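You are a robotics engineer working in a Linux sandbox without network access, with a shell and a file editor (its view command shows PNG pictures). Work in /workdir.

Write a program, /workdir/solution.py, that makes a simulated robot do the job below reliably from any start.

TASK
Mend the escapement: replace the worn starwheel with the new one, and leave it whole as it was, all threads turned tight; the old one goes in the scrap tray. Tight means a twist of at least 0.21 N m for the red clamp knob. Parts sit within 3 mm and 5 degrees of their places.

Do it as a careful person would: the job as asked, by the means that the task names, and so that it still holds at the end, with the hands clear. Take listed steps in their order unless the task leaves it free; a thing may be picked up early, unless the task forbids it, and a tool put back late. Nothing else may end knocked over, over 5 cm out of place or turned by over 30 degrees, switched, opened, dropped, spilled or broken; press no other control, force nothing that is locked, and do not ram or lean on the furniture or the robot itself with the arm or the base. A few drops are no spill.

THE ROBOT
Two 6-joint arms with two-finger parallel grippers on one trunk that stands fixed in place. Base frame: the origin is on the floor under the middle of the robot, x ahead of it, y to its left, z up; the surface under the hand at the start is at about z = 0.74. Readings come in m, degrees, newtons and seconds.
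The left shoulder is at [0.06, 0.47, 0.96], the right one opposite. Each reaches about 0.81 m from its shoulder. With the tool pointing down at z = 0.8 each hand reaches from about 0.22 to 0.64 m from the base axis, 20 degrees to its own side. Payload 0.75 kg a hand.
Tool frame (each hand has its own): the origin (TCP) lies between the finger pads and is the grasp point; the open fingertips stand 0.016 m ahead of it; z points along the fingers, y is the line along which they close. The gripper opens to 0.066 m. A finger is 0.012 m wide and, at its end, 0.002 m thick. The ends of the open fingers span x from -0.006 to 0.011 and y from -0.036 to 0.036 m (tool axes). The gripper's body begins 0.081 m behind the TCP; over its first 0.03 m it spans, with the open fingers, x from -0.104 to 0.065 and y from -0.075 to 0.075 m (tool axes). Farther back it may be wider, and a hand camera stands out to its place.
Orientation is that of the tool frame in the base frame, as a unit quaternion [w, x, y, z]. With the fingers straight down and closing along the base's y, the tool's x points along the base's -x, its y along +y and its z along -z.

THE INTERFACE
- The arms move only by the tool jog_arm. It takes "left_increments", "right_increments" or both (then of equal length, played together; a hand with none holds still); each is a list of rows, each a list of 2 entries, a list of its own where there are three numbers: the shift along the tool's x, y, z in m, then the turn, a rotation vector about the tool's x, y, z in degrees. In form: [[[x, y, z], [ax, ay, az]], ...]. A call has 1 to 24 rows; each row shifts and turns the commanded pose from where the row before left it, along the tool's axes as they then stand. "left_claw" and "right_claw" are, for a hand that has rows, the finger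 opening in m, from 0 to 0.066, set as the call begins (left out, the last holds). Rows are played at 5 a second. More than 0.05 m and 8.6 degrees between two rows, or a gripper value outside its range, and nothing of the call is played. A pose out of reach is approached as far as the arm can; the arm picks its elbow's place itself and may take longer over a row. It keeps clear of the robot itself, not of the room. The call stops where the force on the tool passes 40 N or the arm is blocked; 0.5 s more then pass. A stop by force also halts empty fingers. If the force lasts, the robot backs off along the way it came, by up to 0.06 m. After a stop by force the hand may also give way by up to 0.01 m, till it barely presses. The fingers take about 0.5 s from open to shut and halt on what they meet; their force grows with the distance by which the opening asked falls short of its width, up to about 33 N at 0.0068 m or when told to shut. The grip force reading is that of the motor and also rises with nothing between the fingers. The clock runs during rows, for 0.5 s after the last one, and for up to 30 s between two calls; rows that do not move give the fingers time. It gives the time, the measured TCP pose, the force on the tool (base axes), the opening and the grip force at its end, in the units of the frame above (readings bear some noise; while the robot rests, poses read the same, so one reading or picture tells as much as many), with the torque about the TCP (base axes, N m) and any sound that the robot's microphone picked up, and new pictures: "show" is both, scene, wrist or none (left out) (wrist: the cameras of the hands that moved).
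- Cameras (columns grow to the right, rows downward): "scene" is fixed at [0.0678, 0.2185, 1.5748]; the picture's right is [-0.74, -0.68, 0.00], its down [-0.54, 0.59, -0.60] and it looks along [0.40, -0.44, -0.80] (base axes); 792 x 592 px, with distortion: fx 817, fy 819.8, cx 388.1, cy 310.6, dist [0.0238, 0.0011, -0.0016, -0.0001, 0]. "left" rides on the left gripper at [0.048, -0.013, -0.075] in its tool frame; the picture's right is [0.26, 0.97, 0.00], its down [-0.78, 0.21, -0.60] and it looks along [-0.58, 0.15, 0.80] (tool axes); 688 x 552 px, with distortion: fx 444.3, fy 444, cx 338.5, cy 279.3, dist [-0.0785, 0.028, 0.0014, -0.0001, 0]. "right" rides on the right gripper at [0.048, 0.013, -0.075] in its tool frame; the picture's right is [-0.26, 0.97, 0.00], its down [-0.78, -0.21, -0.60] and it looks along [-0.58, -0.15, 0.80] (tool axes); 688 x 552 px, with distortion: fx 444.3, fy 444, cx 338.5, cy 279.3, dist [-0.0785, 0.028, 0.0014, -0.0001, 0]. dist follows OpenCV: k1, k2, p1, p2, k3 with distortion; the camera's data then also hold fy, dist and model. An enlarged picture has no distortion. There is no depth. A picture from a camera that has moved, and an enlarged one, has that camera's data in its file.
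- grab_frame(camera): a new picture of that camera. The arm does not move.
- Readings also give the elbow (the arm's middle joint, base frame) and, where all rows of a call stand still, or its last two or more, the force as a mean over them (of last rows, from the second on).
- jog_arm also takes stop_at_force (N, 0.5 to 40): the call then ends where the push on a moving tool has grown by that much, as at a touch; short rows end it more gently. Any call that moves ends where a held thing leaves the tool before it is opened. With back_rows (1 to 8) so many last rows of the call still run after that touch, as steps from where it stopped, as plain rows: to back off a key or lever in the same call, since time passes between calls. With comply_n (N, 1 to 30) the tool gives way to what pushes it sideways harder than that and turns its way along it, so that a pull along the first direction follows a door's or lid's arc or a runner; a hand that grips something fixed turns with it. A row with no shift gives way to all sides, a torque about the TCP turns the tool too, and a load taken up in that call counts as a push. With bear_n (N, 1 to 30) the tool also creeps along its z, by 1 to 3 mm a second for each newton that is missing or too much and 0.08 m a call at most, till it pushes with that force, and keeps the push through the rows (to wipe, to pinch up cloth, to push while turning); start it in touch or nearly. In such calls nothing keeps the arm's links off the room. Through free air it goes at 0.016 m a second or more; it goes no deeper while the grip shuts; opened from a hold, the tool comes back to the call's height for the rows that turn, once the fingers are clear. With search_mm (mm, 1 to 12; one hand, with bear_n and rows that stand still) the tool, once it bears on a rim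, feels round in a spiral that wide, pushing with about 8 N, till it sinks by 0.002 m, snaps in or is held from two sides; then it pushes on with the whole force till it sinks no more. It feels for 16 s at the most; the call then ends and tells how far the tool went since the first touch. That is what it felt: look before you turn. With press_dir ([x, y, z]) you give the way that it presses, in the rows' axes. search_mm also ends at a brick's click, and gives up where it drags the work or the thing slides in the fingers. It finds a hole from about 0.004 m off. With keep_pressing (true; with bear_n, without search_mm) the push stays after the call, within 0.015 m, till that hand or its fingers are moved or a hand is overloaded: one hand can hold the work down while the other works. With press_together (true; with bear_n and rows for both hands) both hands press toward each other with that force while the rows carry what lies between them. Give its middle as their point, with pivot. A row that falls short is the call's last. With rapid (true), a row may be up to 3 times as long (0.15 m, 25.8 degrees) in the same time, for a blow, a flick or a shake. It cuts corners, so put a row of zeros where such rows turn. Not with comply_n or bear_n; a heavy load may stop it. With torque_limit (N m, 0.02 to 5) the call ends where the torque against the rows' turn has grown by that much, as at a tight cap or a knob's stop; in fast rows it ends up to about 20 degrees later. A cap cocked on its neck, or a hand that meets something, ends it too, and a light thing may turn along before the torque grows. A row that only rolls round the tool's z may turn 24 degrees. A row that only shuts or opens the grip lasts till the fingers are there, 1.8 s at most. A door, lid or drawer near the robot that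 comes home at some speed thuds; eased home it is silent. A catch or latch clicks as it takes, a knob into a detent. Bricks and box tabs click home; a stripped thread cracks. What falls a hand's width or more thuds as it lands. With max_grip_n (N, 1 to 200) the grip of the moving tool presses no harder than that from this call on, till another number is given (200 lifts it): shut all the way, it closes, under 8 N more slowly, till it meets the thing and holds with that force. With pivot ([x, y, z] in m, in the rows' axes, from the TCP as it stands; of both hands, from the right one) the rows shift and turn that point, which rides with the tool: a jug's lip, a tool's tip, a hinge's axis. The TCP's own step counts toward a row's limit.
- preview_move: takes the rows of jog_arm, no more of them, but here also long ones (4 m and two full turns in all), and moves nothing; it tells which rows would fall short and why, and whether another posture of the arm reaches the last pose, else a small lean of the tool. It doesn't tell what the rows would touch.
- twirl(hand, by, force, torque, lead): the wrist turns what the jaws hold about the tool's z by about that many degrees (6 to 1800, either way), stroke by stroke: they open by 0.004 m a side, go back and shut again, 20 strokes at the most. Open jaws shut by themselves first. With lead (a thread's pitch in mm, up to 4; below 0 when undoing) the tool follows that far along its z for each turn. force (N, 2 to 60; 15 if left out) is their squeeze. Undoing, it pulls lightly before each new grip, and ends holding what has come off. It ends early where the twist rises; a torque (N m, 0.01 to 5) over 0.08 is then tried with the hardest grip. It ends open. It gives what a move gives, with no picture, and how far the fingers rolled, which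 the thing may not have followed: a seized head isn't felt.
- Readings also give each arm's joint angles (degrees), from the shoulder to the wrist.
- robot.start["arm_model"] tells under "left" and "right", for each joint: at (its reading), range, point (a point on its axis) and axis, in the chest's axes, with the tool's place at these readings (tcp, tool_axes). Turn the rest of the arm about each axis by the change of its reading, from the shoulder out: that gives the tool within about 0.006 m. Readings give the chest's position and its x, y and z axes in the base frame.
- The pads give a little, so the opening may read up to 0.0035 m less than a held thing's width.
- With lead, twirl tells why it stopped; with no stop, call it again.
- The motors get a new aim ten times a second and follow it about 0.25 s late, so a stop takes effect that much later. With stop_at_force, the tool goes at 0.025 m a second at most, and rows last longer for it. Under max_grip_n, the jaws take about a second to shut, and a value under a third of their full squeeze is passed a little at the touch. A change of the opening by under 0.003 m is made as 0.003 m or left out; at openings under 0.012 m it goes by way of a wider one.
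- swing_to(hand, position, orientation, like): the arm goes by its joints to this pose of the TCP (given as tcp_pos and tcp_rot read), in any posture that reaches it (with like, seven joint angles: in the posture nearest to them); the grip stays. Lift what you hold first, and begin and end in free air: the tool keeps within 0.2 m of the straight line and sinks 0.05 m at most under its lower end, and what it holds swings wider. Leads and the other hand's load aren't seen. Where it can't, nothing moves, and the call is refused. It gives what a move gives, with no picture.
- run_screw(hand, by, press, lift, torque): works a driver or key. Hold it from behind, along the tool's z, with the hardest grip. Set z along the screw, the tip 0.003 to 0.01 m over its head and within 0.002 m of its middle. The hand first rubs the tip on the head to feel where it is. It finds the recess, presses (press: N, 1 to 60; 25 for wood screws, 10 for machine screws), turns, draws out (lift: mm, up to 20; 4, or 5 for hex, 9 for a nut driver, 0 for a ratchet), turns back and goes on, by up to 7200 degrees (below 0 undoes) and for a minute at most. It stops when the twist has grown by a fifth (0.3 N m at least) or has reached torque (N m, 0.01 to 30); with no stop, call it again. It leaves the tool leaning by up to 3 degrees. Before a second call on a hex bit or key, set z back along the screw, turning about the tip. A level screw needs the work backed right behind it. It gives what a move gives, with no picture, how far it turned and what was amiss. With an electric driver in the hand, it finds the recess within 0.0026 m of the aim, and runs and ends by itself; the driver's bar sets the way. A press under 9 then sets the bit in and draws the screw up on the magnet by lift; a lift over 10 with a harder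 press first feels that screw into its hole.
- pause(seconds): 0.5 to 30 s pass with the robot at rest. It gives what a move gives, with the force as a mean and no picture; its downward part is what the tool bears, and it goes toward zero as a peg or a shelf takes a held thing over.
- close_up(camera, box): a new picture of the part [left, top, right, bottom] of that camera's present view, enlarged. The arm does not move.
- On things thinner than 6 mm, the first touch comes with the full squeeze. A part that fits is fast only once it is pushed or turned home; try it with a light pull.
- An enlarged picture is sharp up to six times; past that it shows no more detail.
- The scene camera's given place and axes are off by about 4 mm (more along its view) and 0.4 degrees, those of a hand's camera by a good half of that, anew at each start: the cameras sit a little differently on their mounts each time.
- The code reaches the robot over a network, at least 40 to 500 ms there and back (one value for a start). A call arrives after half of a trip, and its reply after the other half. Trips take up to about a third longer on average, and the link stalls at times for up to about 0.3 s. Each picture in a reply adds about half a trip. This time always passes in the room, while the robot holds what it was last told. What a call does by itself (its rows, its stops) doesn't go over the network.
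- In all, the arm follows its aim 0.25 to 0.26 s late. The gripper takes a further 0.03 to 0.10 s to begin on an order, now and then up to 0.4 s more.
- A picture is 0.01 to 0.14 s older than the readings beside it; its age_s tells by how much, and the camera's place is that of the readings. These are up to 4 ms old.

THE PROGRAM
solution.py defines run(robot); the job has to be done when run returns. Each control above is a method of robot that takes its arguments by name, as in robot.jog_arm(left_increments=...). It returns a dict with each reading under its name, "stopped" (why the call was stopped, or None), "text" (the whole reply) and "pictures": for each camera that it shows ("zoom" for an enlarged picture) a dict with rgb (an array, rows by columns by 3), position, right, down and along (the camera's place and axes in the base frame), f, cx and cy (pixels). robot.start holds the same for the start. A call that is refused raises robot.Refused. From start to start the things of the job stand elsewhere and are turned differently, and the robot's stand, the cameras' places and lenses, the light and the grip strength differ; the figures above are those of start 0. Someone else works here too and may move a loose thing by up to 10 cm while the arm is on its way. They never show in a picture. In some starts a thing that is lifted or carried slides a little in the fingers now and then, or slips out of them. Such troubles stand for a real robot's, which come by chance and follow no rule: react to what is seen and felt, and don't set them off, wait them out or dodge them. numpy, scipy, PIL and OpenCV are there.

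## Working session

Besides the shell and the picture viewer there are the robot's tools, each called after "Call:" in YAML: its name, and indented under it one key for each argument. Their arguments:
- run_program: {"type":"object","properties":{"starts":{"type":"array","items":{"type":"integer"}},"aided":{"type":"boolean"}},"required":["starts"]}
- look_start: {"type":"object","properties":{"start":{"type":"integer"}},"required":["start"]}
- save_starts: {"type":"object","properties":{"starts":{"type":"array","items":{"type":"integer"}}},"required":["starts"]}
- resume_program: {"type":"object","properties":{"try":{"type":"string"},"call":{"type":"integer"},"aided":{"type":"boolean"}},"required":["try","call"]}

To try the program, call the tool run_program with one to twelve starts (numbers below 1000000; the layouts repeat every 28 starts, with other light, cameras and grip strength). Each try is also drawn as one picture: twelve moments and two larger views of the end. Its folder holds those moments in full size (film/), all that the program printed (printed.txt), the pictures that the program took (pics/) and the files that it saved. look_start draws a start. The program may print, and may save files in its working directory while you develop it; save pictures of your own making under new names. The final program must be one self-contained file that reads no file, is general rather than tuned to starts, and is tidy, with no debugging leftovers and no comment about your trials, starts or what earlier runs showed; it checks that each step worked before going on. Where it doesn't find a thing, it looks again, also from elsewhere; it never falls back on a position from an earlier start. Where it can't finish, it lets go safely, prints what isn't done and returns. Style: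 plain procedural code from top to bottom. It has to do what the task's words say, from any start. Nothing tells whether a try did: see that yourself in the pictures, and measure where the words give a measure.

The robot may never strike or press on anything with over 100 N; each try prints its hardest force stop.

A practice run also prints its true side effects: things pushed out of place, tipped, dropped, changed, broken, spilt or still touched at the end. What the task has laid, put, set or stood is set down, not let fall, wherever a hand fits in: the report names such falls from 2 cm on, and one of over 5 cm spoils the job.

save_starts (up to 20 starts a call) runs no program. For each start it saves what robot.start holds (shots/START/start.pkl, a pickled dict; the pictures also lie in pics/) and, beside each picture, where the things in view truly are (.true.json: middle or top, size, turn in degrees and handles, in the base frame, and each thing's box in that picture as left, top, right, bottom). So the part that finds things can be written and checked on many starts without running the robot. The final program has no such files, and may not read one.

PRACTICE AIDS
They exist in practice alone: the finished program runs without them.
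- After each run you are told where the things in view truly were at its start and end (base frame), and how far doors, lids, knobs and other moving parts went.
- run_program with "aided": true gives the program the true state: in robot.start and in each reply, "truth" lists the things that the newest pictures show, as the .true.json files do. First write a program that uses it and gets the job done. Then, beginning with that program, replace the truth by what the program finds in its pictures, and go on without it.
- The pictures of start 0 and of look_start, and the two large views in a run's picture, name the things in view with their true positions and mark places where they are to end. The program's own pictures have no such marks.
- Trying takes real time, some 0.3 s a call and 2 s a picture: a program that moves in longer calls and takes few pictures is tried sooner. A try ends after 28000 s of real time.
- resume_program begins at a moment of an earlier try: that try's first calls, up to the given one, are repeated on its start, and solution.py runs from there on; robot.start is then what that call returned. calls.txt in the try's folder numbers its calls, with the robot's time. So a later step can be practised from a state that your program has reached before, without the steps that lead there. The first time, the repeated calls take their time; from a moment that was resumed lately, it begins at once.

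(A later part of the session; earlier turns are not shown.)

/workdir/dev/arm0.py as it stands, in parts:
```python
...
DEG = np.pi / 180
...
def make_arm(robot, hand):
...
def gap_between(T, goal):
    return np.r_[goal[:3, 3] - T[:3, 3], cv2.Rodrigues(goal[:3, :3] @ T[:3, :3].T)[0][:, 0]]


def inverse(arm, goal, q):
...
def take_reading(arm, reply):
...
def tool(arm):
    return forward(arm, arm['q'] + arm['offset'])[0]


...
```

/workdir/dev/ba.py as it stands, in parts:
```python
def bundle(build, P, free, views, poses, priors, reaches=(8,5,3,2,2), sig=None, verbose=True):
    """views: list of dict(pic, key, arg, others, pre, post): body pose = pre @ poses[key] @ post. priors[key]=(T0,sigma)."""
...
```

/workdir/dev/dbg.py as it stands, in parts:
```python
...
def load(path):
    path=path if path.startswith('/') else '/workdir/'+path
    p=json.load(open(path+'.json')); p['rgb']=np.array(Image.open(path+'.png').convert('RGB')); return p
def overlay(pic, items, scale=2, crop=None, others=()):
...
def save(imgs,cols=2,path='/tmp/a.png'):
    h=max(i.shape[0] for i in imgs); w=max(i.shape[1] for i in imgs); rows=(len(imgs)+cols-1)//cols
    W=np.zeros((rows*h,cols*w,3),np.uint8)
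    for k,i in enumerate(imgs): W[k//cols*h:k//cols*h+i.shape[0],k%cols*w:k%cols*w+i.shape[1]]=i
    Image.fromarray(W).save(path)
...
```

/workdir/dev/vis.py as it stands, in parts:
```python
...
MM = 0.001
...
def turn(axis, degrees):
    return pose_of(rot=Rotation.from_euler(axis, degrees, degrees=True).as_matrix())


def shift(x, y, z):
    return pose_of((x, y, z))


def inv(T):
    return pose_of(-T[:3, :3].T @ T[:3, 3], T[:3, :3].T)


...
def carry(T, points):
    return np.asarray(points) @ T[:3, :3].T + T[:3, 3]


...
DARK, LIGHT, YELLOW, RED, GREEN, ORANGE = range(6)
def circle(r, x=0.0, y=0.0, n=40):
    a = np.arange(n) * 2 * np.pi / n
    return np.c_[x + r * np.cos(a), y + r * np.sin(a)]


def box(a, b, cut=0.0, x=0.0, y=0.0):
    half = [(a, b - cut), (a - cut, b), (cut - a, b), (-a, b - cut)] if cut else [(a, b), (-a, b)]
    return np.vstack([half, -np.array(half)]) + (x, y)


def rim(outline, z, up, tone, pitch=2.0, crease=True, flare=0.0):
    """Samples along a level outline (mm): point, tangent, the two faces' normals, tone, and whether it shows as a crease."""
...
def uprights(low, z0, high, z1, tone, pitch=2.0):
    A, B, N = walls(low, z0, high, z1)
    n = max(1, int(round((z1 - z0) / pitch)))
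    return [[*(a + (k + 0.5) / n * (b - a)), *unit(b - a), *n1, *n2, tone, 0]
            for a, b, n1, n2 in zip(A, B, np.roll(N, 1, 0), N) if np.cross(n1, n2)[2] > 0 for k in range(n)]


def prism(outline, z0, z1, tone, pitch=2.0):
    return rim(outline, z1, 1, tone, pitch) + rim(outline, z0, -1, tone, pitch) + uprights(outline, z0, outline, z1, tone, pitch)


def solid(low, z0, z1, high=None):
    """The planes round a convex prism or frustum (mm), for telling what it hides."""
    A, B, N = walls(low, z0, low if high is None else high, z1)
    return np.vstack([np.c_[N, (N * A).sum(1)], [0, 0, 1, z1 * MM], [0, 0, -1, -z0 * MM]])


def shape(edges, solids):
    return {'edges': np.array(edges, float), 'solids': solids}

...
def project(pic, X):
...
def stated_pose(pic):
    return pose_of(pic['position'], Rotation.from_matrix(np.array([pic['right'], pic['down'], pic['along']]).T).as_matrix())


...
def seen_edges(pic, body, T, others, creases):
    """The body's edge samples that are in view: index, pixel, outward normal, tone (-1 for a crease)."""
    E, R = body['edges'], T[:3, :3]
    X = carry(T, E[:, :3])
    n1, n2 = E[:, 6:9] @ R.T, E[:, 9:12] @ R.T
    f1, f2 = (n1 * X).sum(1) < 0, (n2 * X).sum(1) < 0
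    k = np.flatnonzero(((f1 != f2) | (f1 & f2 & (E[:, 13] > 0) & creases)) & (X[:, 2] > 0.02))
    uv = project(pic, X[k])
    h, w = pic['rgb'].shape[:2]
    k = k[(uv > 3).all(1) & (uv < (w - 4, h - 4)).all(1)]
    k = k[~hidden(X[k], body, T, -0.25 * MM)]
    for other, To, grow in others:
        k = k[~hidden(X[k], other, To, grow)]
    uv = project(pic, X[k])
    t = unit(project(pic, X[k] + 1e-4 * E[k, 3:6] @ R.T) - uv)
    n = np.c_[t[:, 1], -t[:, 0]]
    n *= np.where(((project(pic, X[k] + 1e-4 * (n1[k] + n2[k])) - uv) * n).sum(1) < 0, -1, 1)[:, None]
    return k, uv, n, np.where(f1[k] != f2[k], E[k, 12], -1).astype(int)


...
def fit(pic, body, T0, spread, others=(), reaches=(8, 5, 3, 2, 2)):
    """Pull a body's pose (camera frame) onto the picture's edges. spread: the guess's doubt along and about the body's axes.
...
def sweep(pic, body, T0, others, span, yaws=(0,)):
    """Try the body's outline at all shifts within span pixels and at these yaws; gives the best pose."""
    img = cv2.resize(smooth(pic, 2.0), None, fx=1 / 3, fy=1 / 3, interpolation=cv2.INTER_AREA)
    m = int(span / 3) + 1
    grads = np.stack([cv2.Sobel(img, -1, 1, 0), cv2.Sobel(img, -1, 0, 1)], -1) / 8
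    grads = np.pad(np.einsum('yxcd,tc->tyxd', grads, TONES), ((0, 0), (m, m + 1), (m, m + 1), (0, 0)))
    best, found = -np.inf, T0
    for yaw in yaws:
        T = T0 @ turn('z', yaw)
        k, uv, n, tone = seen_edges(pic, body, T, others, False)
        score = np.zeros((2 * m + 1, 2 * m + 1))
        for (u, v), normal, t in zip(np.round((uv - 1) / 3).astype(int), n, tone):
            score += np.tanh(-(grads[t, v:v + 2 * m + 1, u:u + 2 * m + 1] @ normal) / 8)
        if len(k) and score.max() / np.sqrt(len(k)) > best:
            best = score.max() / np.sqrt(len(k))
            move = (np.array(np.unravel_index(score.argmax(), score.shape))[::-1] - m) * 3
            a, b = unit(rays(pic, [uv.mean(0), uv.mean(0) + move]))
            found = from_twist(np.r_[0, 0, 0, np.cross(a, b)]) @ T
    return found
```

```bash
cd /workdir && cat > dev/models.py <<'EOF'
def fingers(gap):
    E=[];S=[]
    for s in (1,-1):
        def rect(xa,xb,yi,yo):
            r=np.array([(xb,gap/2+yi),(xb,gap/2+yo),(xa,gap/2+yo),(xa,gap/2+yi)])
            return r if s>0 else (r*[1,-1])[::-1]
        tip=rect(-1.15,8.9,0.1,1.8); root=rect(-17.05,18.05,4.4,21)
        E+=rim(tip,15.2,1,DARK,0.7,False,0.1)+uprights(root,-30,tip,15.2,DARK,1.5)
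        S+=[solid(root,-30,15.2,tip),solid(rect(-30,27,5,45),-75,-30,root),solid(rect(0,30,6,45),-75,-42)]
    return shape(E,S)
def moved(body,T):
    E=body['edges'].copy(); E[:,:3]=carry(T,E[:,:3])
    for k in (3,6,9): E[:,k:k+3]=E[:,k:k+3]@T[:3,:3].T
    return shape(E,[np.c_[p[:,:3]@T[:3,:3].T,p[:,3]+p[:,:3]@T[:3,:3].T@T[:3,3]] for p in body['solids']])
def joined(*bs): return shape(np.vstack([b['edges'] for b in bs]),sum([b['solids'] for b in bs],[]))
def base_m(P,inside=False):
    plate=box(P['pa'],P['pb']); hs=box(P['ha'],P['hb'],P['hc'])
    E=prism(plate,0,P['ph'],DARK,3)+rim(hs,34,1,LIGHT,3)+uprights(hs,P['ph'],hs,34,LIGHT,3)
    S=[solid(plate,0,P['ph']),solid(hs,P['ph'],34)]
    for sx in (-1,1):
        r=box((P['rx']-P['ha'])/2,P['rw'],0,(P['rx']+P['ha'])/2,sx*P['ry'])
        E+=rim(r,P['rz'],1,-1,3); S.append(solid(r,P['r0'],P['rz']))
        for sy in (-1,1): E+=rim(circle(P['sr'],sx*P['sa'],sy*P['sb'],16),P['sh'],1,LIGHT,flare=0)
    E+=rim(circle(P['pr'],n=60)[::-1],34,1,-1,3)
    return shape(E,S)
def guard_m(P):
    g=box(P['ga'],P['gb'],P['gc'])
    E=prism(g,0,P['gh'],YELLOW,2.5)+rim(circle(P['gr'])[::-1],P['gh'],1,YELLOW,3)
    for y in (-P['gy'],P['gy']): E+=rim(circle(P['gs'],0,y,16)[::-1],P['gh'],1,YELLOW)
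    return shape(E,[solid(g,0,P['gh'])])
def star(r,a,b):
    t=np.arange(60)*np.pi/30; return (r+a*np.cos(5*t)+b*np.cos(10*t))[:,None]*np.c_[np.cos(t),np.sin(t)]
def knob_m(P):
    o=star(P['kr'],P['ka'],P['kb']); st=circle(P['ks'],n=24)
    E=rim(o,P['kt'],1,RED,crease=False)+rim(o,P['kz'],-1,RED)+uprights(o,P['kz'],o,P['kt'],RED)+rim(st,0,-1,RED)+uprights(st,0,st,P['kz'],RED)
    E+=rim(circle(P['kq'],n=24)[::-1],P['kh'],1,RED,flare=5)+rim(circle(P['ko'],n=16)[::-1],P['kh'],1,LIGHT,flare=5)
    return shape(E,[solid(circle(P['kr']-P['ka'],n=15),P['kz'],P['kt']),solid(circle(P['ks'],n=12),0,P['kz'])])
def notched(R,r,c):
    x=(R*R-r*r+c*c)/(2*c); a=np.arccos(x/R); b=np.arccos((x-c)/r); pts=[]
    t=np.linspace(-b,b-2*np.pi,9); one=np.r_[np.c_[c+r*np.cos(t),r*np.sin(t)]]
    t=np.linspace(a,np.pi/4-a,7)[1:-1]; one=np.r_[one,R*np.c_[np.cos(t),np.sin(t)]]
    return np.vstack([one@turn('z',45*k)[:2,:2].T for k in range(8)])
def wheel_m(P,tone=GREEN):
    o=notched(P['wR'],P['wr'],P['wc']); hub=circle(P['wh'],n=32)
    E=rim(o,P['wz'],1,tone,3)+rim(o,0,-1,tone,3)+rim(hub,P['wt'],1,tone)+uprights(hub,P['wz'],hub,P['wt'],-1)+rim(box(P['wq'],P['wq'])[::-1],P['wt'],1,LIGHT,1.2,flare=5)
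    return shape(E,[solid(circle(P['wR'],n=16),0,P['wz']),solid(circle(P['wh'],n=16),P['wz'],P['wt'])])
P=dict(pa=55,pb=80,ph=6,ha=40,hb=62,hc=4,rx=84,rw=2,ry=6.7,rz=34,r0=20,sr=3.5,sa=47,sb=72,sh=7,pr=29,
 ga=25,gb=56,gc=4,gh=11,gr=18,gy=44,gs=3.8,kr=13.8,ka=1,kb=0,ks=8,kt=23.3,kz=12,kq=6,ko=3.2,kh=24,kyaw=-90,
 wR=27.5,wr=4,wc=26.5,wz=7.5,wh=10.5,wt=30,wq=5)
EOF
python3 - <<'EOF'
s=open('/workdir/dev/vis.py').read()
s=s.replace("""    return k, uv, n, np.where(f1[k] != f2[k], E[k, 12], -1).astype(int)""","""    return k, uv, n, np.where((f1[k] != f2[k]) | (E[k, 13] > 1), E[k, 12], -1).astype(int)""")
s=s.replace("""(f1 & f2 & (E[:, 13] > 0) & creases))""","""(f1 & f2 & (E[:, 13] > 1 - creases)))""")
s=s.replace("""        k, uv, n, tone = seen_edges(pic, body, T, others, False)
        score""","""        k, uv, n, tone = seen_edges(pic, body, T, others, False)
        k, uv, n, tone = (a[tone >= 0] for a in (k, uv, n, tone))
        score""")
open('/workdir/dev/vis.py','w').write(s)
s=open('/workdir/dev/models.py').read()
s=s.replace("LIGHT,flare=0)","LIGHT,crease=2,flare=5)").replace("RED,flare=5)","RED,crease=2,flare=5)").replace("LIGHT,flare=5)","LIGHT,crease=2,flare=5)").replace("LIGHT,1.2,flare=5)","LIGHT,1.2,2,flare=5)")
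s=s.replace("rim(hs,34,1,LIGHT,3)","rim(hs,34,1,LIGHT,3,2)").replace("[::-1],P['gh'],1,YELLOW,3)","[::-1],P['gh'],1,YELLOW,3,2)").replace("[::-1],P['gh'],1,YELLOW)","[::-1],P['gh'],1,YELLOW,2,2)")
open('/workdir/dev/models.py','w').write(s)
EOF
cat > /tmp/t.py <<'EOF'
for f in ('vis','dbg','ba','models'): exec(open(f'/workdir/dev/{f}.py').read())
import glob
FP=pickle.load(open('/workdir/dev/fing.pkl','rb'))[1]
def whole(P,arg):
    hub=circle(P['wh'],n=32)
    w=shape(rim(hub,P['wt'],1,-1)+rim(box(P['wq'],P['wq'])[::-1],P['wt'],1,-1,1.2),[solid(circle(P['wh'],n=16),P['wz'],P['wt'])])
    return joined(base_m(P),moved(guard_m(P),shift(0,0,.034)),moved(knob_m(P),shift(0,-P['gy']*MM,(34+P['gh'])*MM)@turn('z',P['kyaw'])),moved(w,shift(0,0,.026)))
views=[];poses={};priors={}
def add(f,s,h,gap,W):
    pic=load(f); T0=inv(stated_pose(pic))@W; oth=[(fingers(gap),FP[s,h],1.5*MM)]
    T=sweep(pic,B,T0,oth,50,(-4,0,4)); T,sh,c=fit(pic,B,T,[.01]*3+[.1]*3,oth,(12,8,5,3,2,2))
    if c<150: return
    print(f[-25:],round(sh,2),c,end='; ')
    poses[f]=T; priors[f]=(T,[.01]*3+[.1]*3); views.append(dict(pic=pic,key=f,others=oth))
B=whole(P,None); W=shift(.44,-.03,.74)
for n in ('002','004','015','033','058','069','070','072','073','076','077','079','080'): add(f'runs/004_start0/pics/{n}_right',0,'right',66,W)
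for n in ('005','006','008','009','010','011'): add(f'runs/003_start0/pics/{n}_right',0,'right',66,W)
for n,g in (('022',66),('028',66),('032',50),('038',27.3)): add(f'runs/005_start0/pics/{n}_right',0,'right',g,W)
add('runs/005_start0/pics/023_zoom',0,'right',66,W)
for s in range(28):
    c=[t for t in json.load(open(f'shots/{s}/pics/000_scene.true.json'))['things'] if t['name']=='yellow guard']
    if c:
        for h in ('left','right'): add(f'shots/{s}/pics/000_{h}',s,h,66,shift(*c[0]['centre'][:2],.74))
free=[k for k in P if k[0]!='w' and k not in('gb','r0','ks')]+['wh','wt','wq']
print()
for it in range(2): P,poses=bundle(whole,P,free,views,poses,priors,(5,4,3,2,2),sig={'kyaw':10})
pickle.dump(P,open('/workdir/dev/P.pkl','wb'))
B=whole(P,None)
save([overlay(v['pic'],[(B,poses[v['key']])],2,c,v['others']) for v,c in ((views[1],(100,0,600,330)),(views[10],(50,0,550,330)))],1)
EOF
python3 /tmp/t.py
```

```text
004_start0/pics/002_right 0.73 642; 004_start0/pics/004_right 0.67 480; 004_start0/pics/015_right 0.67 494; 004_start0/pics/033_right 0.67 461; 004_start0/pics/058_right 0.63 447; 004_start0/pics/069_right 0.69 518; 004_start0/pics/070_right 0.64 406; 004_start0/pics/072_right 0.68 351; 004_start0/pics/073_right 0.68 335; 004_start0/pics/076_right 0.64 436; 004_start0/pics/077_right 0.77 456; 004_start0/pics/079_right 0.7 410; 004_start0/pics/080_right 0.72 552; 003_start0/pics/005_right 0.64 489; 003_start0/pics/006_right 0.63 476; 003_start0/pics/008_right 0.62 506; 003_start0/pics/009_right 0.57 379; 003_start0/pics/010_right 0.55 377; 003_start0/pics/011_right 0.72 393; 005_start0/pics/022_right 0.62 434; 005_start0/pics/028_right 0.47 263; 005_start0/pics/032_right 0.47 205; shots/0/pics/000_left 0.82 355; shots/1/pics/000_left 0.7 628; shots/1/pics/000_right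 0.69 460; shots/2/pics/000_right 0.7 488; shots/3/pics/000_left 0.71 538; shots/4/pics/000_left 0.92 325; shots/4/pics/000_right 0.71 419; shots/5/pics/000_left 0.75 270; shots/5/pics/000_right 0.87 328; shots/6/pics/000_left 0.93 428; shots/6/pics/000_right 0.71 268; shots/7/pics/000_left 0.68 607; shots/7/pics/000_right 0.7 475; shots/8/pics/000_left 0.79 319; shots/9/pics/000_left 0.64 515; shots/9/pics/000_right 0.32 196; shots/10/pics/000_left 0.67 590; shots/10/pics/000_right 0.73 588; shots/11/pics/000_left 0.72 361; shots/11/pics/000_right 0.71 501; shots/12/pics/000_left 0.7 613; shots/12/pics/000_right 0.7 546; shots/13/pics/000_left 0.87 424; shots/13/pics/000_right 0.81 172; shots/14/pics/000_left 0.8 309; shots/14/pics/000_right 0.73 350; shots/15/pics/000_left 0.72 631; shots/15/pics/000_right 0.72 491; shots/16/pics/000_left 0.87 590; shots/16/pics/000_right 0.92 165; shots/17/pics/000_left 0.72 477; shots/17/pics/000_right 0.68 512; shots/18/pics/000_left 0.77 333; shots/18/pics/000_right 0.76 590; shots/19/pics/000_left 0.74 328; shots/19/pics/000_right 0.77 318; shots/20/pics/000_left 0.72 272; shots/20/pics/000_right 0.74 507; shots/21/pics/000_left 0.71 360; shots/21/pics/000_right 0.68 544; shots/22/pics/000_left 0.86 254; shots/22/pics/000_right 0.75 408; shots/23/pics/000_left 0.76 476; shots/23/pics/000_right 0.88 256; shots/24/pics/000_left 0.79 304; shots/24/pics/000_right 0.79 157; shots/25/pics/000_left 0.69 655; shots/25/pics/000_right 0.7 455; shots/26/pics/000_left 0.68 603; shots/26/pics/000_right 0.73 481; shots/27/pics/000_left 0.72 241; shots/27/pics/000_right 0.75 444; 
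inl 0.93 rms 0.39 {'pa': '55.85~0.02', 'pb': '81.33~0.03', 'ph': '4.60~0.06', 'ha': '40.08~0.02', 'hb': '62.27~0.02', 'hc': '3.92~0.04', 'rx': '85.38~0.10', 'rw': '2.36~0.01', 'ry': '6.55~0.01', 'rz': '33.17~0.08', 'sr': '1.48~0.02', 'sa': '47.38~0.03', 'sb': '72.75~0.04', 'sh': '7.89~0.07', 'pr': '29.03~0.02', 'ga': '24.90~0.01', 'gc': '4.90~0.03', 'gh': '11.09~0.03', 'gr': '18.23~0.01', 'gy': '44.18~0.02', 'gs': '3.56~0.02', 'kr': '13.97~0.02', 'ka': '-0.85~0.02', 'kb': '-0.03~0.02', 'kt': '23.70~0.06', 'kz': '13.87~0.08', 'kq': '6.21~0.02', 'ko': '3.26~0.03', 'kh': '25.14~0.07', 'kyaw': '-59.84~2.26', 'wh': '10.83~0.01', 'wt': '30.54~0.05', 'wq': '4.97~0.01'}
inl 0.93 rms 0.38 {'pa': '55.85~0.02', 'pb': '81.33~0.03', 'ph': '4.59~0.06', 'ha': '40.08~0.02', 'hb': '62.27~0.02', 'hc': '3.92~0.04', 'rx': '85.34~0.10', 'rw': '2.36~0.01', 'ry': '6.55~0.01', 'rz': '33.21~0.08', 'sr': '1.47~0.02', 'sa': '47.38~0.03', 'sb': '72.75~0.04', 'sh': '7.89~0.07', 'pr': '29.03~0.02', 'ga': '24.90~0.01', 'gc': '4.90~0.03', 'gh': '11.09~0.03', 'gr': '18.23~0.01', 'gy': '44.17~0.02', 'gs': '3.56~0.02', 'kr': '13.90~0.02', 'ka': '0.95~0.01', 'kb': '0.00~0.01', 'kt': '23.85~0.05', 'kz': '13.65~0.07', 'kq': '6.22~0.02', 'ko': '3.28~0.03', 'kh': '25.18~0.07', 'kyaw': '-73.32~0.28', 'wh': '10.83~0.01', 'wt': '30.55~0.05', 'wq': '4.97~0.01'}
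```

View /tmp/a.png

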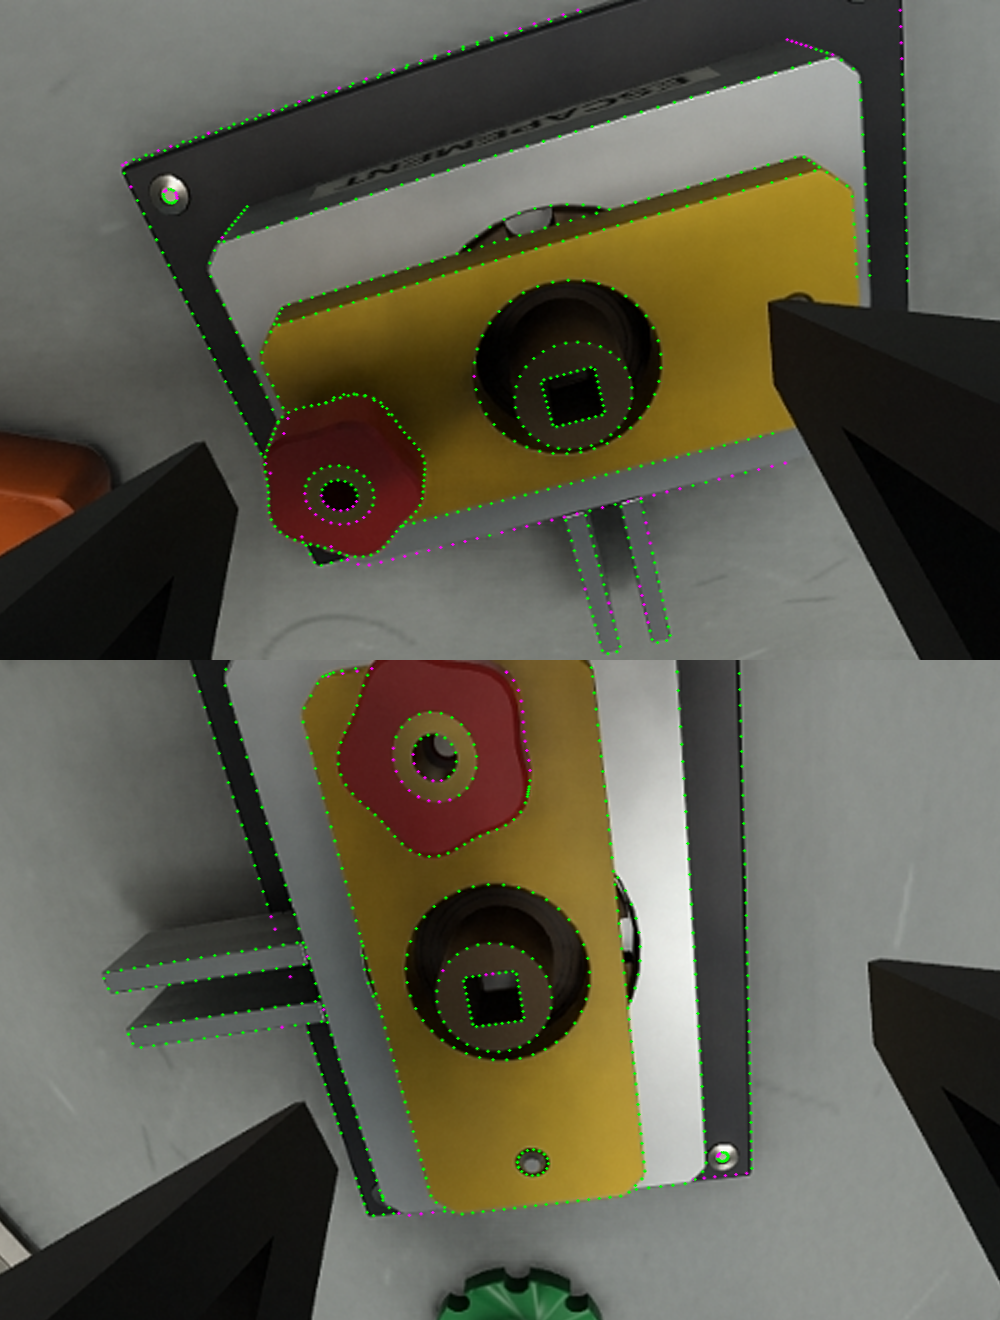

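```bash
cd /workdir && sed -i "s/    print(f\[-25:\].*//; s/not in('gb','r0','ks')/not in('gy','r0','ks','sr')/; s/^B=whole(P,None); W=/P.update(kyaw=-72,kr=13.9,kh=25,sr=3.6,sh=6,ph=4.6,pa=55.7,pb=81,sa=47.3,sb=72.6,gc=4.9); B=whole(P,None); W=/" /tmp/t.py && cat >> /tmp/t.py <<'EOF'
exec(open('/workdir/dev/arm0.py').read())
class Rb: start=pickle.load(open('/workdir/shots/0/start.pkl','rb'))
A=make_arm(Rb,'right')
log=pickle.load(open('/workdir/runs/004_start0/log.pkl','rb'))
for l in log[1:]:
    r=l['r']
    if 'right' not in r['pictures']: continue
    take_reading(A,r); pic=r['pictures']['right']; oth=[(fingers(66),FP[0,'right'],1.5*MM)]
    T=sweep(pic,B,inv(stated_pose(pic))@W,oth,50,(-2,)); T,sh,c=fit(pic,B,T,[.01]*3+[.1]*3,oth,(12,8,5,3,2,2))
    Tt=W@inv(T)@FP[0,'right']; qt=inverse(A,Tt,A['q']); g=gap_between(tool(A),Tt)
    print(c,A['q']/DEG,'dq',(qt-A['q'])/DEG,'dp',g[:3]/MM,g[3:]/DEG)
EOF
python3 /tmp/t.py | tail -36
```

```text
inl 0.92 rms 0.38 {'pa': '55.76~0.03', 'pb': '81.20~0.04', 'ph': '4.50~0.06', 'ha': '39.99~0.02', 'hb': '62.16~0.03', 'hc': '3.87~0.04', 'rx': '85.08~0.10', 'rw': '2.35~0.01', 'ry': '6.54~0.01', 'rz': '33.20~0.08', 'sa': '47.28~0.04', 'sb': '72.69~0.04', 'sh': '9.79~0.09', 'pr': '28.97~0.02', 'ga': '24.84~0.01', 'gb': '55.96~0.02', 'gc': '4.97~0.03', 'gh': '11.09~0.03', 'gr': '18.19~0.01', 'gs': '3.54~0.02', 'kr': '13.84~0.02', 'ka': '0.98~0.01', 'kb': '0.00~0.01', 'kt': '23.94~0.05', 'kz': '13.69~0.07', 'kq': '6.20~0.02', 'ko': '3.27~0.03', 'kh': '25.25~0.07', 'kyaw': '-71.97~0.15', 'wh': '10.81~0.01', 'wt': '30.58~0.05', 'wq': '4.95~0.01'}
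741 [50.48 41.76 46.57 -0.21 91.59 50.  ] dq [-0.43  1.04 -2.2   0.73  1.55  1.16] dp [2.28 0.35 1.59] [ 0.16  0.81 -1.56]
605 [50.58 47.21 53.31 -0.21 79.1  50.4 ] dq [-0.45  0.67 -1.48  1.    1.21  0.96] dp [1.49 0.34 1.11] [ 0.32  1.02 -1.58]
598 [50.64 47.73 53.09 -0.29 79.08 50.4 ] dq [-0.48  0.69 -1.49  1.07  1.23  0.95] dp [1.46 0.23 0.9 ] [ 0.33  1.09 -1.61]
596 [50.61 48.32 52.   -0.3  79.69 50.3 ] dq [-0.49  0.65 -1.42  1.09  1.15  0.92] dp [1.5  0.22 1.03] [ 0.39  1.07 -1.59]
599 [50.21 48.89 50.93 -0.3  80.14 50.  ] dq [-0.45  0.73 -1.51  1.05  1.16  0.92] dp [1.44 0.45 0.67] [ 0.37  1.04 -1.54]
593 [50.   49.24 50.36 -0.3  80.34 49.7 ] dq [-0.48  0.68 -1.49  1.04  1.17  1.01] dp [1.61 0.2  1.04] [ 0.38  1.01 -1.64]
593 [49.98 49.28 50.51 -0.31 80.32 49.7 ] dq [-0.47  0.7  -1.48  1.04  1.21  1.  ] dp [1.39 0.12 0.78] [ 0.33  1.06 -1.64]
581 [50.08 49.27 51.7  -0.31 79.81 49.9 ] dq [-0.46  0.73 -1.53  1.05  1.25  0.96] dp [1.34 0.28 0.73] [ 0.3   1.07 -1.6 ]
579 [50.3  49.22 52.6  -0.3  79.29 50.1 ] dq [-0.5   0.76 -1.6   1.15  1.36  0.87] dp [1.37 0.21 0.84] [ 0.31  1.19 -1.59]
570 [50.57 49.05 53.68 -0.31 78.75 50.4 ] dq [-0.47  0.65 -1.39  1.1   1.21  0.83] dp [1.2  0.2  0.85] [ 0.31  1.11 -1.54]
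579 [50.84 48.95 53.17 -0.29 78.94 50.7 ] dq [-0.45  0.68 -1.48  0.98  1.27  0.87] dp [1.42 0.11 0.95] [ 0.23  1.03 -1.51]
592 [51.02 48.95 51.89 -0.29 79.67 50.9 ] dq [-0.45  0.58 -1.29  1.01  1.06  0.86] dp [1.32 0.17 0.92] [ 0.35  0.99 -1.49]
568 [51.27 49.04 50.89 -0.41 80.07 51.3 ] dq [-0.44  0.64 -1.45  0.99  1.18  0.89] dp [1.34 0.3  1.21] [ 0.32  1.   -1.49]
567 [51.43 49.85 49.34 -0.39 80.71 51.4 ] dq [-0.45  0.63 -1.42  1.    1.22  0.92] dp [ 1.23 -0.02  1.18] [ 0.28  1.03 -1.52]
573 [51.48 49.83 49.82 -0.51 80.6  51.4 ] dq [-0.47  0.62 -1.41  1.07  1.14  0.93] dp [1.36 0.23 1.2 ] [ 0.38  1.04 -1.57]
571 [51.42 49.82 51.41 -0.49 79.9  51.3 ] dq [-0.34  0.56 -1.25  0.83  1.04  1.05] dp [0.93 0.37 0.96] [ 0.22  0.84 -1.55]
572 [51.29 49.64 52.52 -0.5  79.4  51.2 ] dq [-0.38  0.46 -1.07  0.89  0.87  0.93] dp [1.03 0.35 0.97] [ 0.33  0.83 -1.49]
573 [51.11 48.93 53.77 -0.5  78.75 51.  ] dq [-0.39  0.48 -1.04  0.91  0.91  0.93] dp [0.92 0.12 0.68] [ 0.27  0.89 -1.51]
577 [51.02 48.81 53.81 -0.49 78.9  50.9 ] dq [-0.4   0.55 -1.21  0.94  1.    0.93] dp [1.15 0.33 0.8 ] [ 0.29  0.91 -1.53]
570 [51.02 48.64 53.6  -0.49 79.57 50.9 ] dq [-0.41  0.56 -1.21  0.89  1.01  0.97] dp [1.27 0.21 0.84] [ 0.26  0.87 -1.56]
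591 [51.01 48.56 53.49 -0.5  79.86 50.9 ] dq [-0.42  0.61 -1.34  0.93  1.12  0.94] dp [1.32 0.26 0.97] [ 0.25  0.92 -1.55]
598 [50.99 48.44 53.18 -0.5  80.26 50.9 ] dq [-0.41  0.54 -1.18  0.92  0.99  0.95] dp [1.16 0.21 0.85] [ 0.28  0.89 -1.54]
595 [50.98 48.33 53.18 -0.51 80.07 50.9 ] dq [-0.43  0.62 -1.34  0.97  1.18  0.91] dp [1.16 0.09 0.9 ] [ 0.23  1.01 -1.54]
591 [50.98 48.27 53.18 -0.51 79.9  50.9 ] dq [-0.45  0.61 -1.34  1.    1.09  0.9 ] dp [1.39 0.3  0.95] [ 0.33  0.97 -1.54]
584 [50.99 48.22 53.31 -0.5  79.39 50.9 ] dq [-0.46  0.59 -1.3   0.98  1.05  0.9 ] dp [1.53 0.2  0.91] [ 0.33  0.95 -1.55]
589 [50.97 48.2  53.73 -0.51 78.93 50.9 ] dq [-0.45  0.59 -1.32  1.01  1.14  0.89] dp [1.27 0.16 1.07] [ 0.3   1.01 -1.54]
647 [50.24 48.2  48.61 -0.49 83.21 50.1 ] dq [-0.44  0.74 -1.58  0.89  1.18  1.08] dp [1.73 0.2  0.96] [ 0.3   0.9  -1.61]
502 [50.19 48.31 48.93 -0.6  82.82 95.  ] dq [-0.47  0.04 -0.26  0.97  0.27  0.89] dp [ 1.01 -0.77  0.95] [ 0.58  0.76 -1.48]
469 [ 50.16  48.32  48.73  -0.51  83.32 139.9 ] dq [-0.26 -0.63  1.07  0.56 -0.76  1.15] dp [-0.15 -1.07  0.57] [ 0.6   0.22 -1.48]
434 [ 50.09  48.33  48.7   -0.4   83.28 175.  ] dq [-0.04 -0.82  1.46  0.26 -1.06  1.57] dp [-1.13 -0.63  0.42] [ 0.49 -0.08 -1.64]
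444 [ 49.85  48.34  48.72  -0.32  83.1  175.  ] dq [-0.03 -0.8   1.39  0.24 -0.99  1.6 ] dp [-1.21 -0.56  0.57] [ 0.46 -0.07 -1.66]
531 [49.83 48.37 49.08 -0.09 82.8  85.7 ] dq [-0.46  0.16 -0.45  0.91  0.4   0.87] dp [ 1.17 -0.65  0.83] [ 0.5   0.76 -1.43]
553 [ 49.83  48.33  49.22  -0.29  82.8  -49.4 ] dq [-0.14  0.6  -1.21  0.61  0.87  1.5 ] dp [0.16 1.35 0.47] [ 0.19  0.61 -1.72]
502 [ 49.8   48.35  49.15  -0.1   82.83 -94.4 ] dq [ 0.2   0.2  -0.48 -0.09  0.42  1.66] dp [-1.14  1.26  0.48] [-0.17  0.01 -1.45]
669 [49.72 48.4  48.17 -0.09 83.56 -5.  ] dq [-0.21  1.12 -2.29  0.59  1.8   1.38] dp [0.92 1.12 0.97] [-0.1   0.84 -1.64]
```

```bash
cd /workdir && cat > /tmp/t2.py <<'EOF'
for f in ('vis','dbg','ba','models','arm0'): exec(open(f'/workdir/dev/{f}.py').read())
P=pickle.load(open('/workdir/dev/P.pkl','rb'))
FP=pickle.load(open('/workdir/dev/fing.pkl','rb'))[1]
B=joined(base_m(P),moved(guard_m(P),shift(0,0,.034)),moved(knob_m(P),shift(0,-P['gy']*MM,(34+P['gh'])*MM)@turn('z',P['kyaw'])))
out=[]
for s in range(28):
    class Rb: start=pickle.load(open(f'/workdir/shots/{s}/start.pkl','rb'))
    c=[t for h in ('scene','left','right') for t in json.load(open(f'shots/{s}/pics/000_{h}.true.json'))['things'] if t['name']=='yellow guard']
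    W=shift(*c[0]['centre'][:2],.74)
    for h in ('left','right'):
        A=make_arm(Rb,h); pic=A['pic']; oth=[(fingers(66),FP[s,h],1.5*MM)]
        T=sweep(pic,B,inv(stated_pose(pic))@W,oth,60,(-6,-3,0,3,6)); T,sh,c=fit(pic,B,T,[.01]*3+[.1]*3,oth,(12,8,5,3,2,2))
        if c<550: continue
        Tt=W@inv(T)@FP[s,h]; qt=inverse(A,Tt,A['q']); g=gap_between(tool(A),Tt)
        out.append(np.r_[(qt-A['q'])/DEG,g[:3]/MM,g[3:]/DEG])
        if len(out)%2: print(s,h,round(sh,2),'dq',out[-1][:6].round(1),'dp',out[-1][6:9].round(1),out[-1][9:].round(1))
print(np.mean(out,0),np.std(out,0))
EOF
python3 /tmp/t2.py
```

```text
1 left 0.8 dq [ 0.6  0.5 -1.6 -0.7  0.1 -1.5] dp [ 1.7 -5.8  4. ] [-0.3 -1.1 -2.1]
7 left 0.81 dq [-0.9  0.3 -1.4  3.1  0.6  0.5] dp [-1.4 -5.2  5.3] [-2.3  2.1  1.3]
10 right 0.8 dq [ 0.3  0.9 -2.5  0.5  1.  -0.7] dp [0.4 6.5 6.7] [ 0.8 -0.   1. ]
12 right 0.74 dq [ 1.1  2.  -3.4 -2.2  1.9  0.6] dp [5.  5.4 4.2] [-1.9 -1.3  0.1]
18 right 0.8 dq [ 0.6  1.9 -3.2 -1.6  3.1 -2.6] dp [3.6 0.4 4.4] [-2.3  0.4  2.9]
21 right 0.74 dq [ 1.4  0.9 -3.7 -0.6  1.4  5.1] dp [-2.2  9.8 12.5] [ 0.7 -1.3 -3.8]
25 left 0.77 dq [-1.   0.5 -1.3  1.2  1.   1.8] dp [3.6 0.5 2.7] [-0.4  1.2  2.6]
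[ 0.22  1.42 -2.77 -0.64  1.92 -0.47  3.37  1.22  4.06  0.3  -0.08 -0.43] [0.99 0.88 1.17 2.17 1.25 2.36 3.21 4.69 2.8  1.88 1.76 2.21]
```

```bash
cd /workdir && cat > /tmp/t2.py <<'EOF'
for f in ('vis','dbg'): exec(open(f'/workdir/dev/{f}.py').read())
ims=[]
for s in (1,3,7,14,15,25,26,27):
    th={t['name']:t for h in ('scene','left','right') for t in json.load(open(f'shots/{s}/pics/000_{h}.true.json'))['things']}
    c=np.array(th['yellow guard']['centre']); pic=load(f'shots/{s}/pics/000_scene')
    xs=np.arange(0.4,-0.3,-0.002); ys=np.arange(0.35,-0.45,-0.002)
    X=np.stack(np.meshgrid(xs+c[0],ys+c[1],[.74],indexing='ij'),-1).reshape(-1,3)
    uv=project(pic,carry(inv(stated_pose(pic)),X)).reshape(len(xs),len(ys),2).astype(np.float32)
    im=cv2.remap(pic['rgb'],uv,None,cv2.INTER_LINEAR)
    for k in range(0,350,50): im[k,::4]=(255,0,255)
    for k in range(25,400,50): im[::4,k]=(255,0,255)
    cv2.putText(im,f'{s} {c[:2]}',(5,15),0,.5,(255,0,0))
    ims.append(im)
save(ims,4)
for s in range(28):
    th={t['name']:t for h in ('scene','left','right') for t in json.load(open(f'shots/{s}/pics/000_{h}.true.json'))['things']}
    c=np.array(th['yellow guard']['centre'])
    print(s,*[(np.array(th[n]['centre'])-c)[:2] if n in th else None for n in ('new starwheel','scrap tray','leaflet')],end=' | ' if s%2==0 else '\n')
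EOF
python3 /tmp/t2.py
```

```text
0 [0.02 0.14] [ 0.02 -0.2 ] [ 0.3  -0.09] | 1 [-0.16  0.17] [ 0.07 -0.21] [ 0.29 -0.16]
2 [0.03 0.17] [ 0.06 -0.24] None | 3 [-0.16  0.1 ] [-0.02 -0.18] None
4 [0.02 0.17] [-0.01 -0.19] [ 0.3  -0.06] | 5 [-0.05  0.15] [ 0.06 -0.19] None
6 [-0.16  0.06] [ 0.08 -0.21] [ 0.29 -0.16] | 7 [-0.11  0.13] [ 0.03 -0.21] [ 0.24 -0.04]
8 [-0.03  0.17] [ 0.07 -0.24] None | 9 [0.02 0.14] [ 0.12 -0.19] [ 0.3  -0.13]
10 [0.01 0.18] [ 0.04 -0.23] [0.3  0.02] | 11 [0.01 0.15] [-0.01 -0.19] None
12 [-0.09 -0.12] [ 0.1  -0.18] [ 0.32 -0.04] | 13 [-0.11  0.16] [ 0.06 -0.22] None
14 [-0.08  0.08] [ 0.13 -0.17] None | 15 [0.01 0.19] [ 0.01 -0.2 ] [ 0.28 -0.07]
16 [0.07 0.18] [ 0.06 -0.23] None | 17 [-0.05 -0.12] [ 0.11 -0.17] None
18 [-0.16  0.06] [ 0.08 -0.19] None | 19 [-0.07  0.14] [ 0.03 -0.19] None
20 [0.04 0.16] [-0.01 -0.22] [ 0.32 -0.02] | 21 [-0.17  0.1 ] [-0.02 -0.23] [ 0.31 -0.05]
22 [-0.14  0.17] None None | 23 [-0.16  0.03] [ 0.02 -0.2 ] None
24 [0.09 0.15] [ 0.   -0.23] [ 0.32 -0.13] | 25 [-0.09  0.09] [ 0.09 -0.2 ] [ 0.31 -0.12]
26 [0.02 0.18] [ 0.03 -0.19] [ 0.29 -0.15] | 27 [0.11 0.09] [ 0.06 -0.18] None
```

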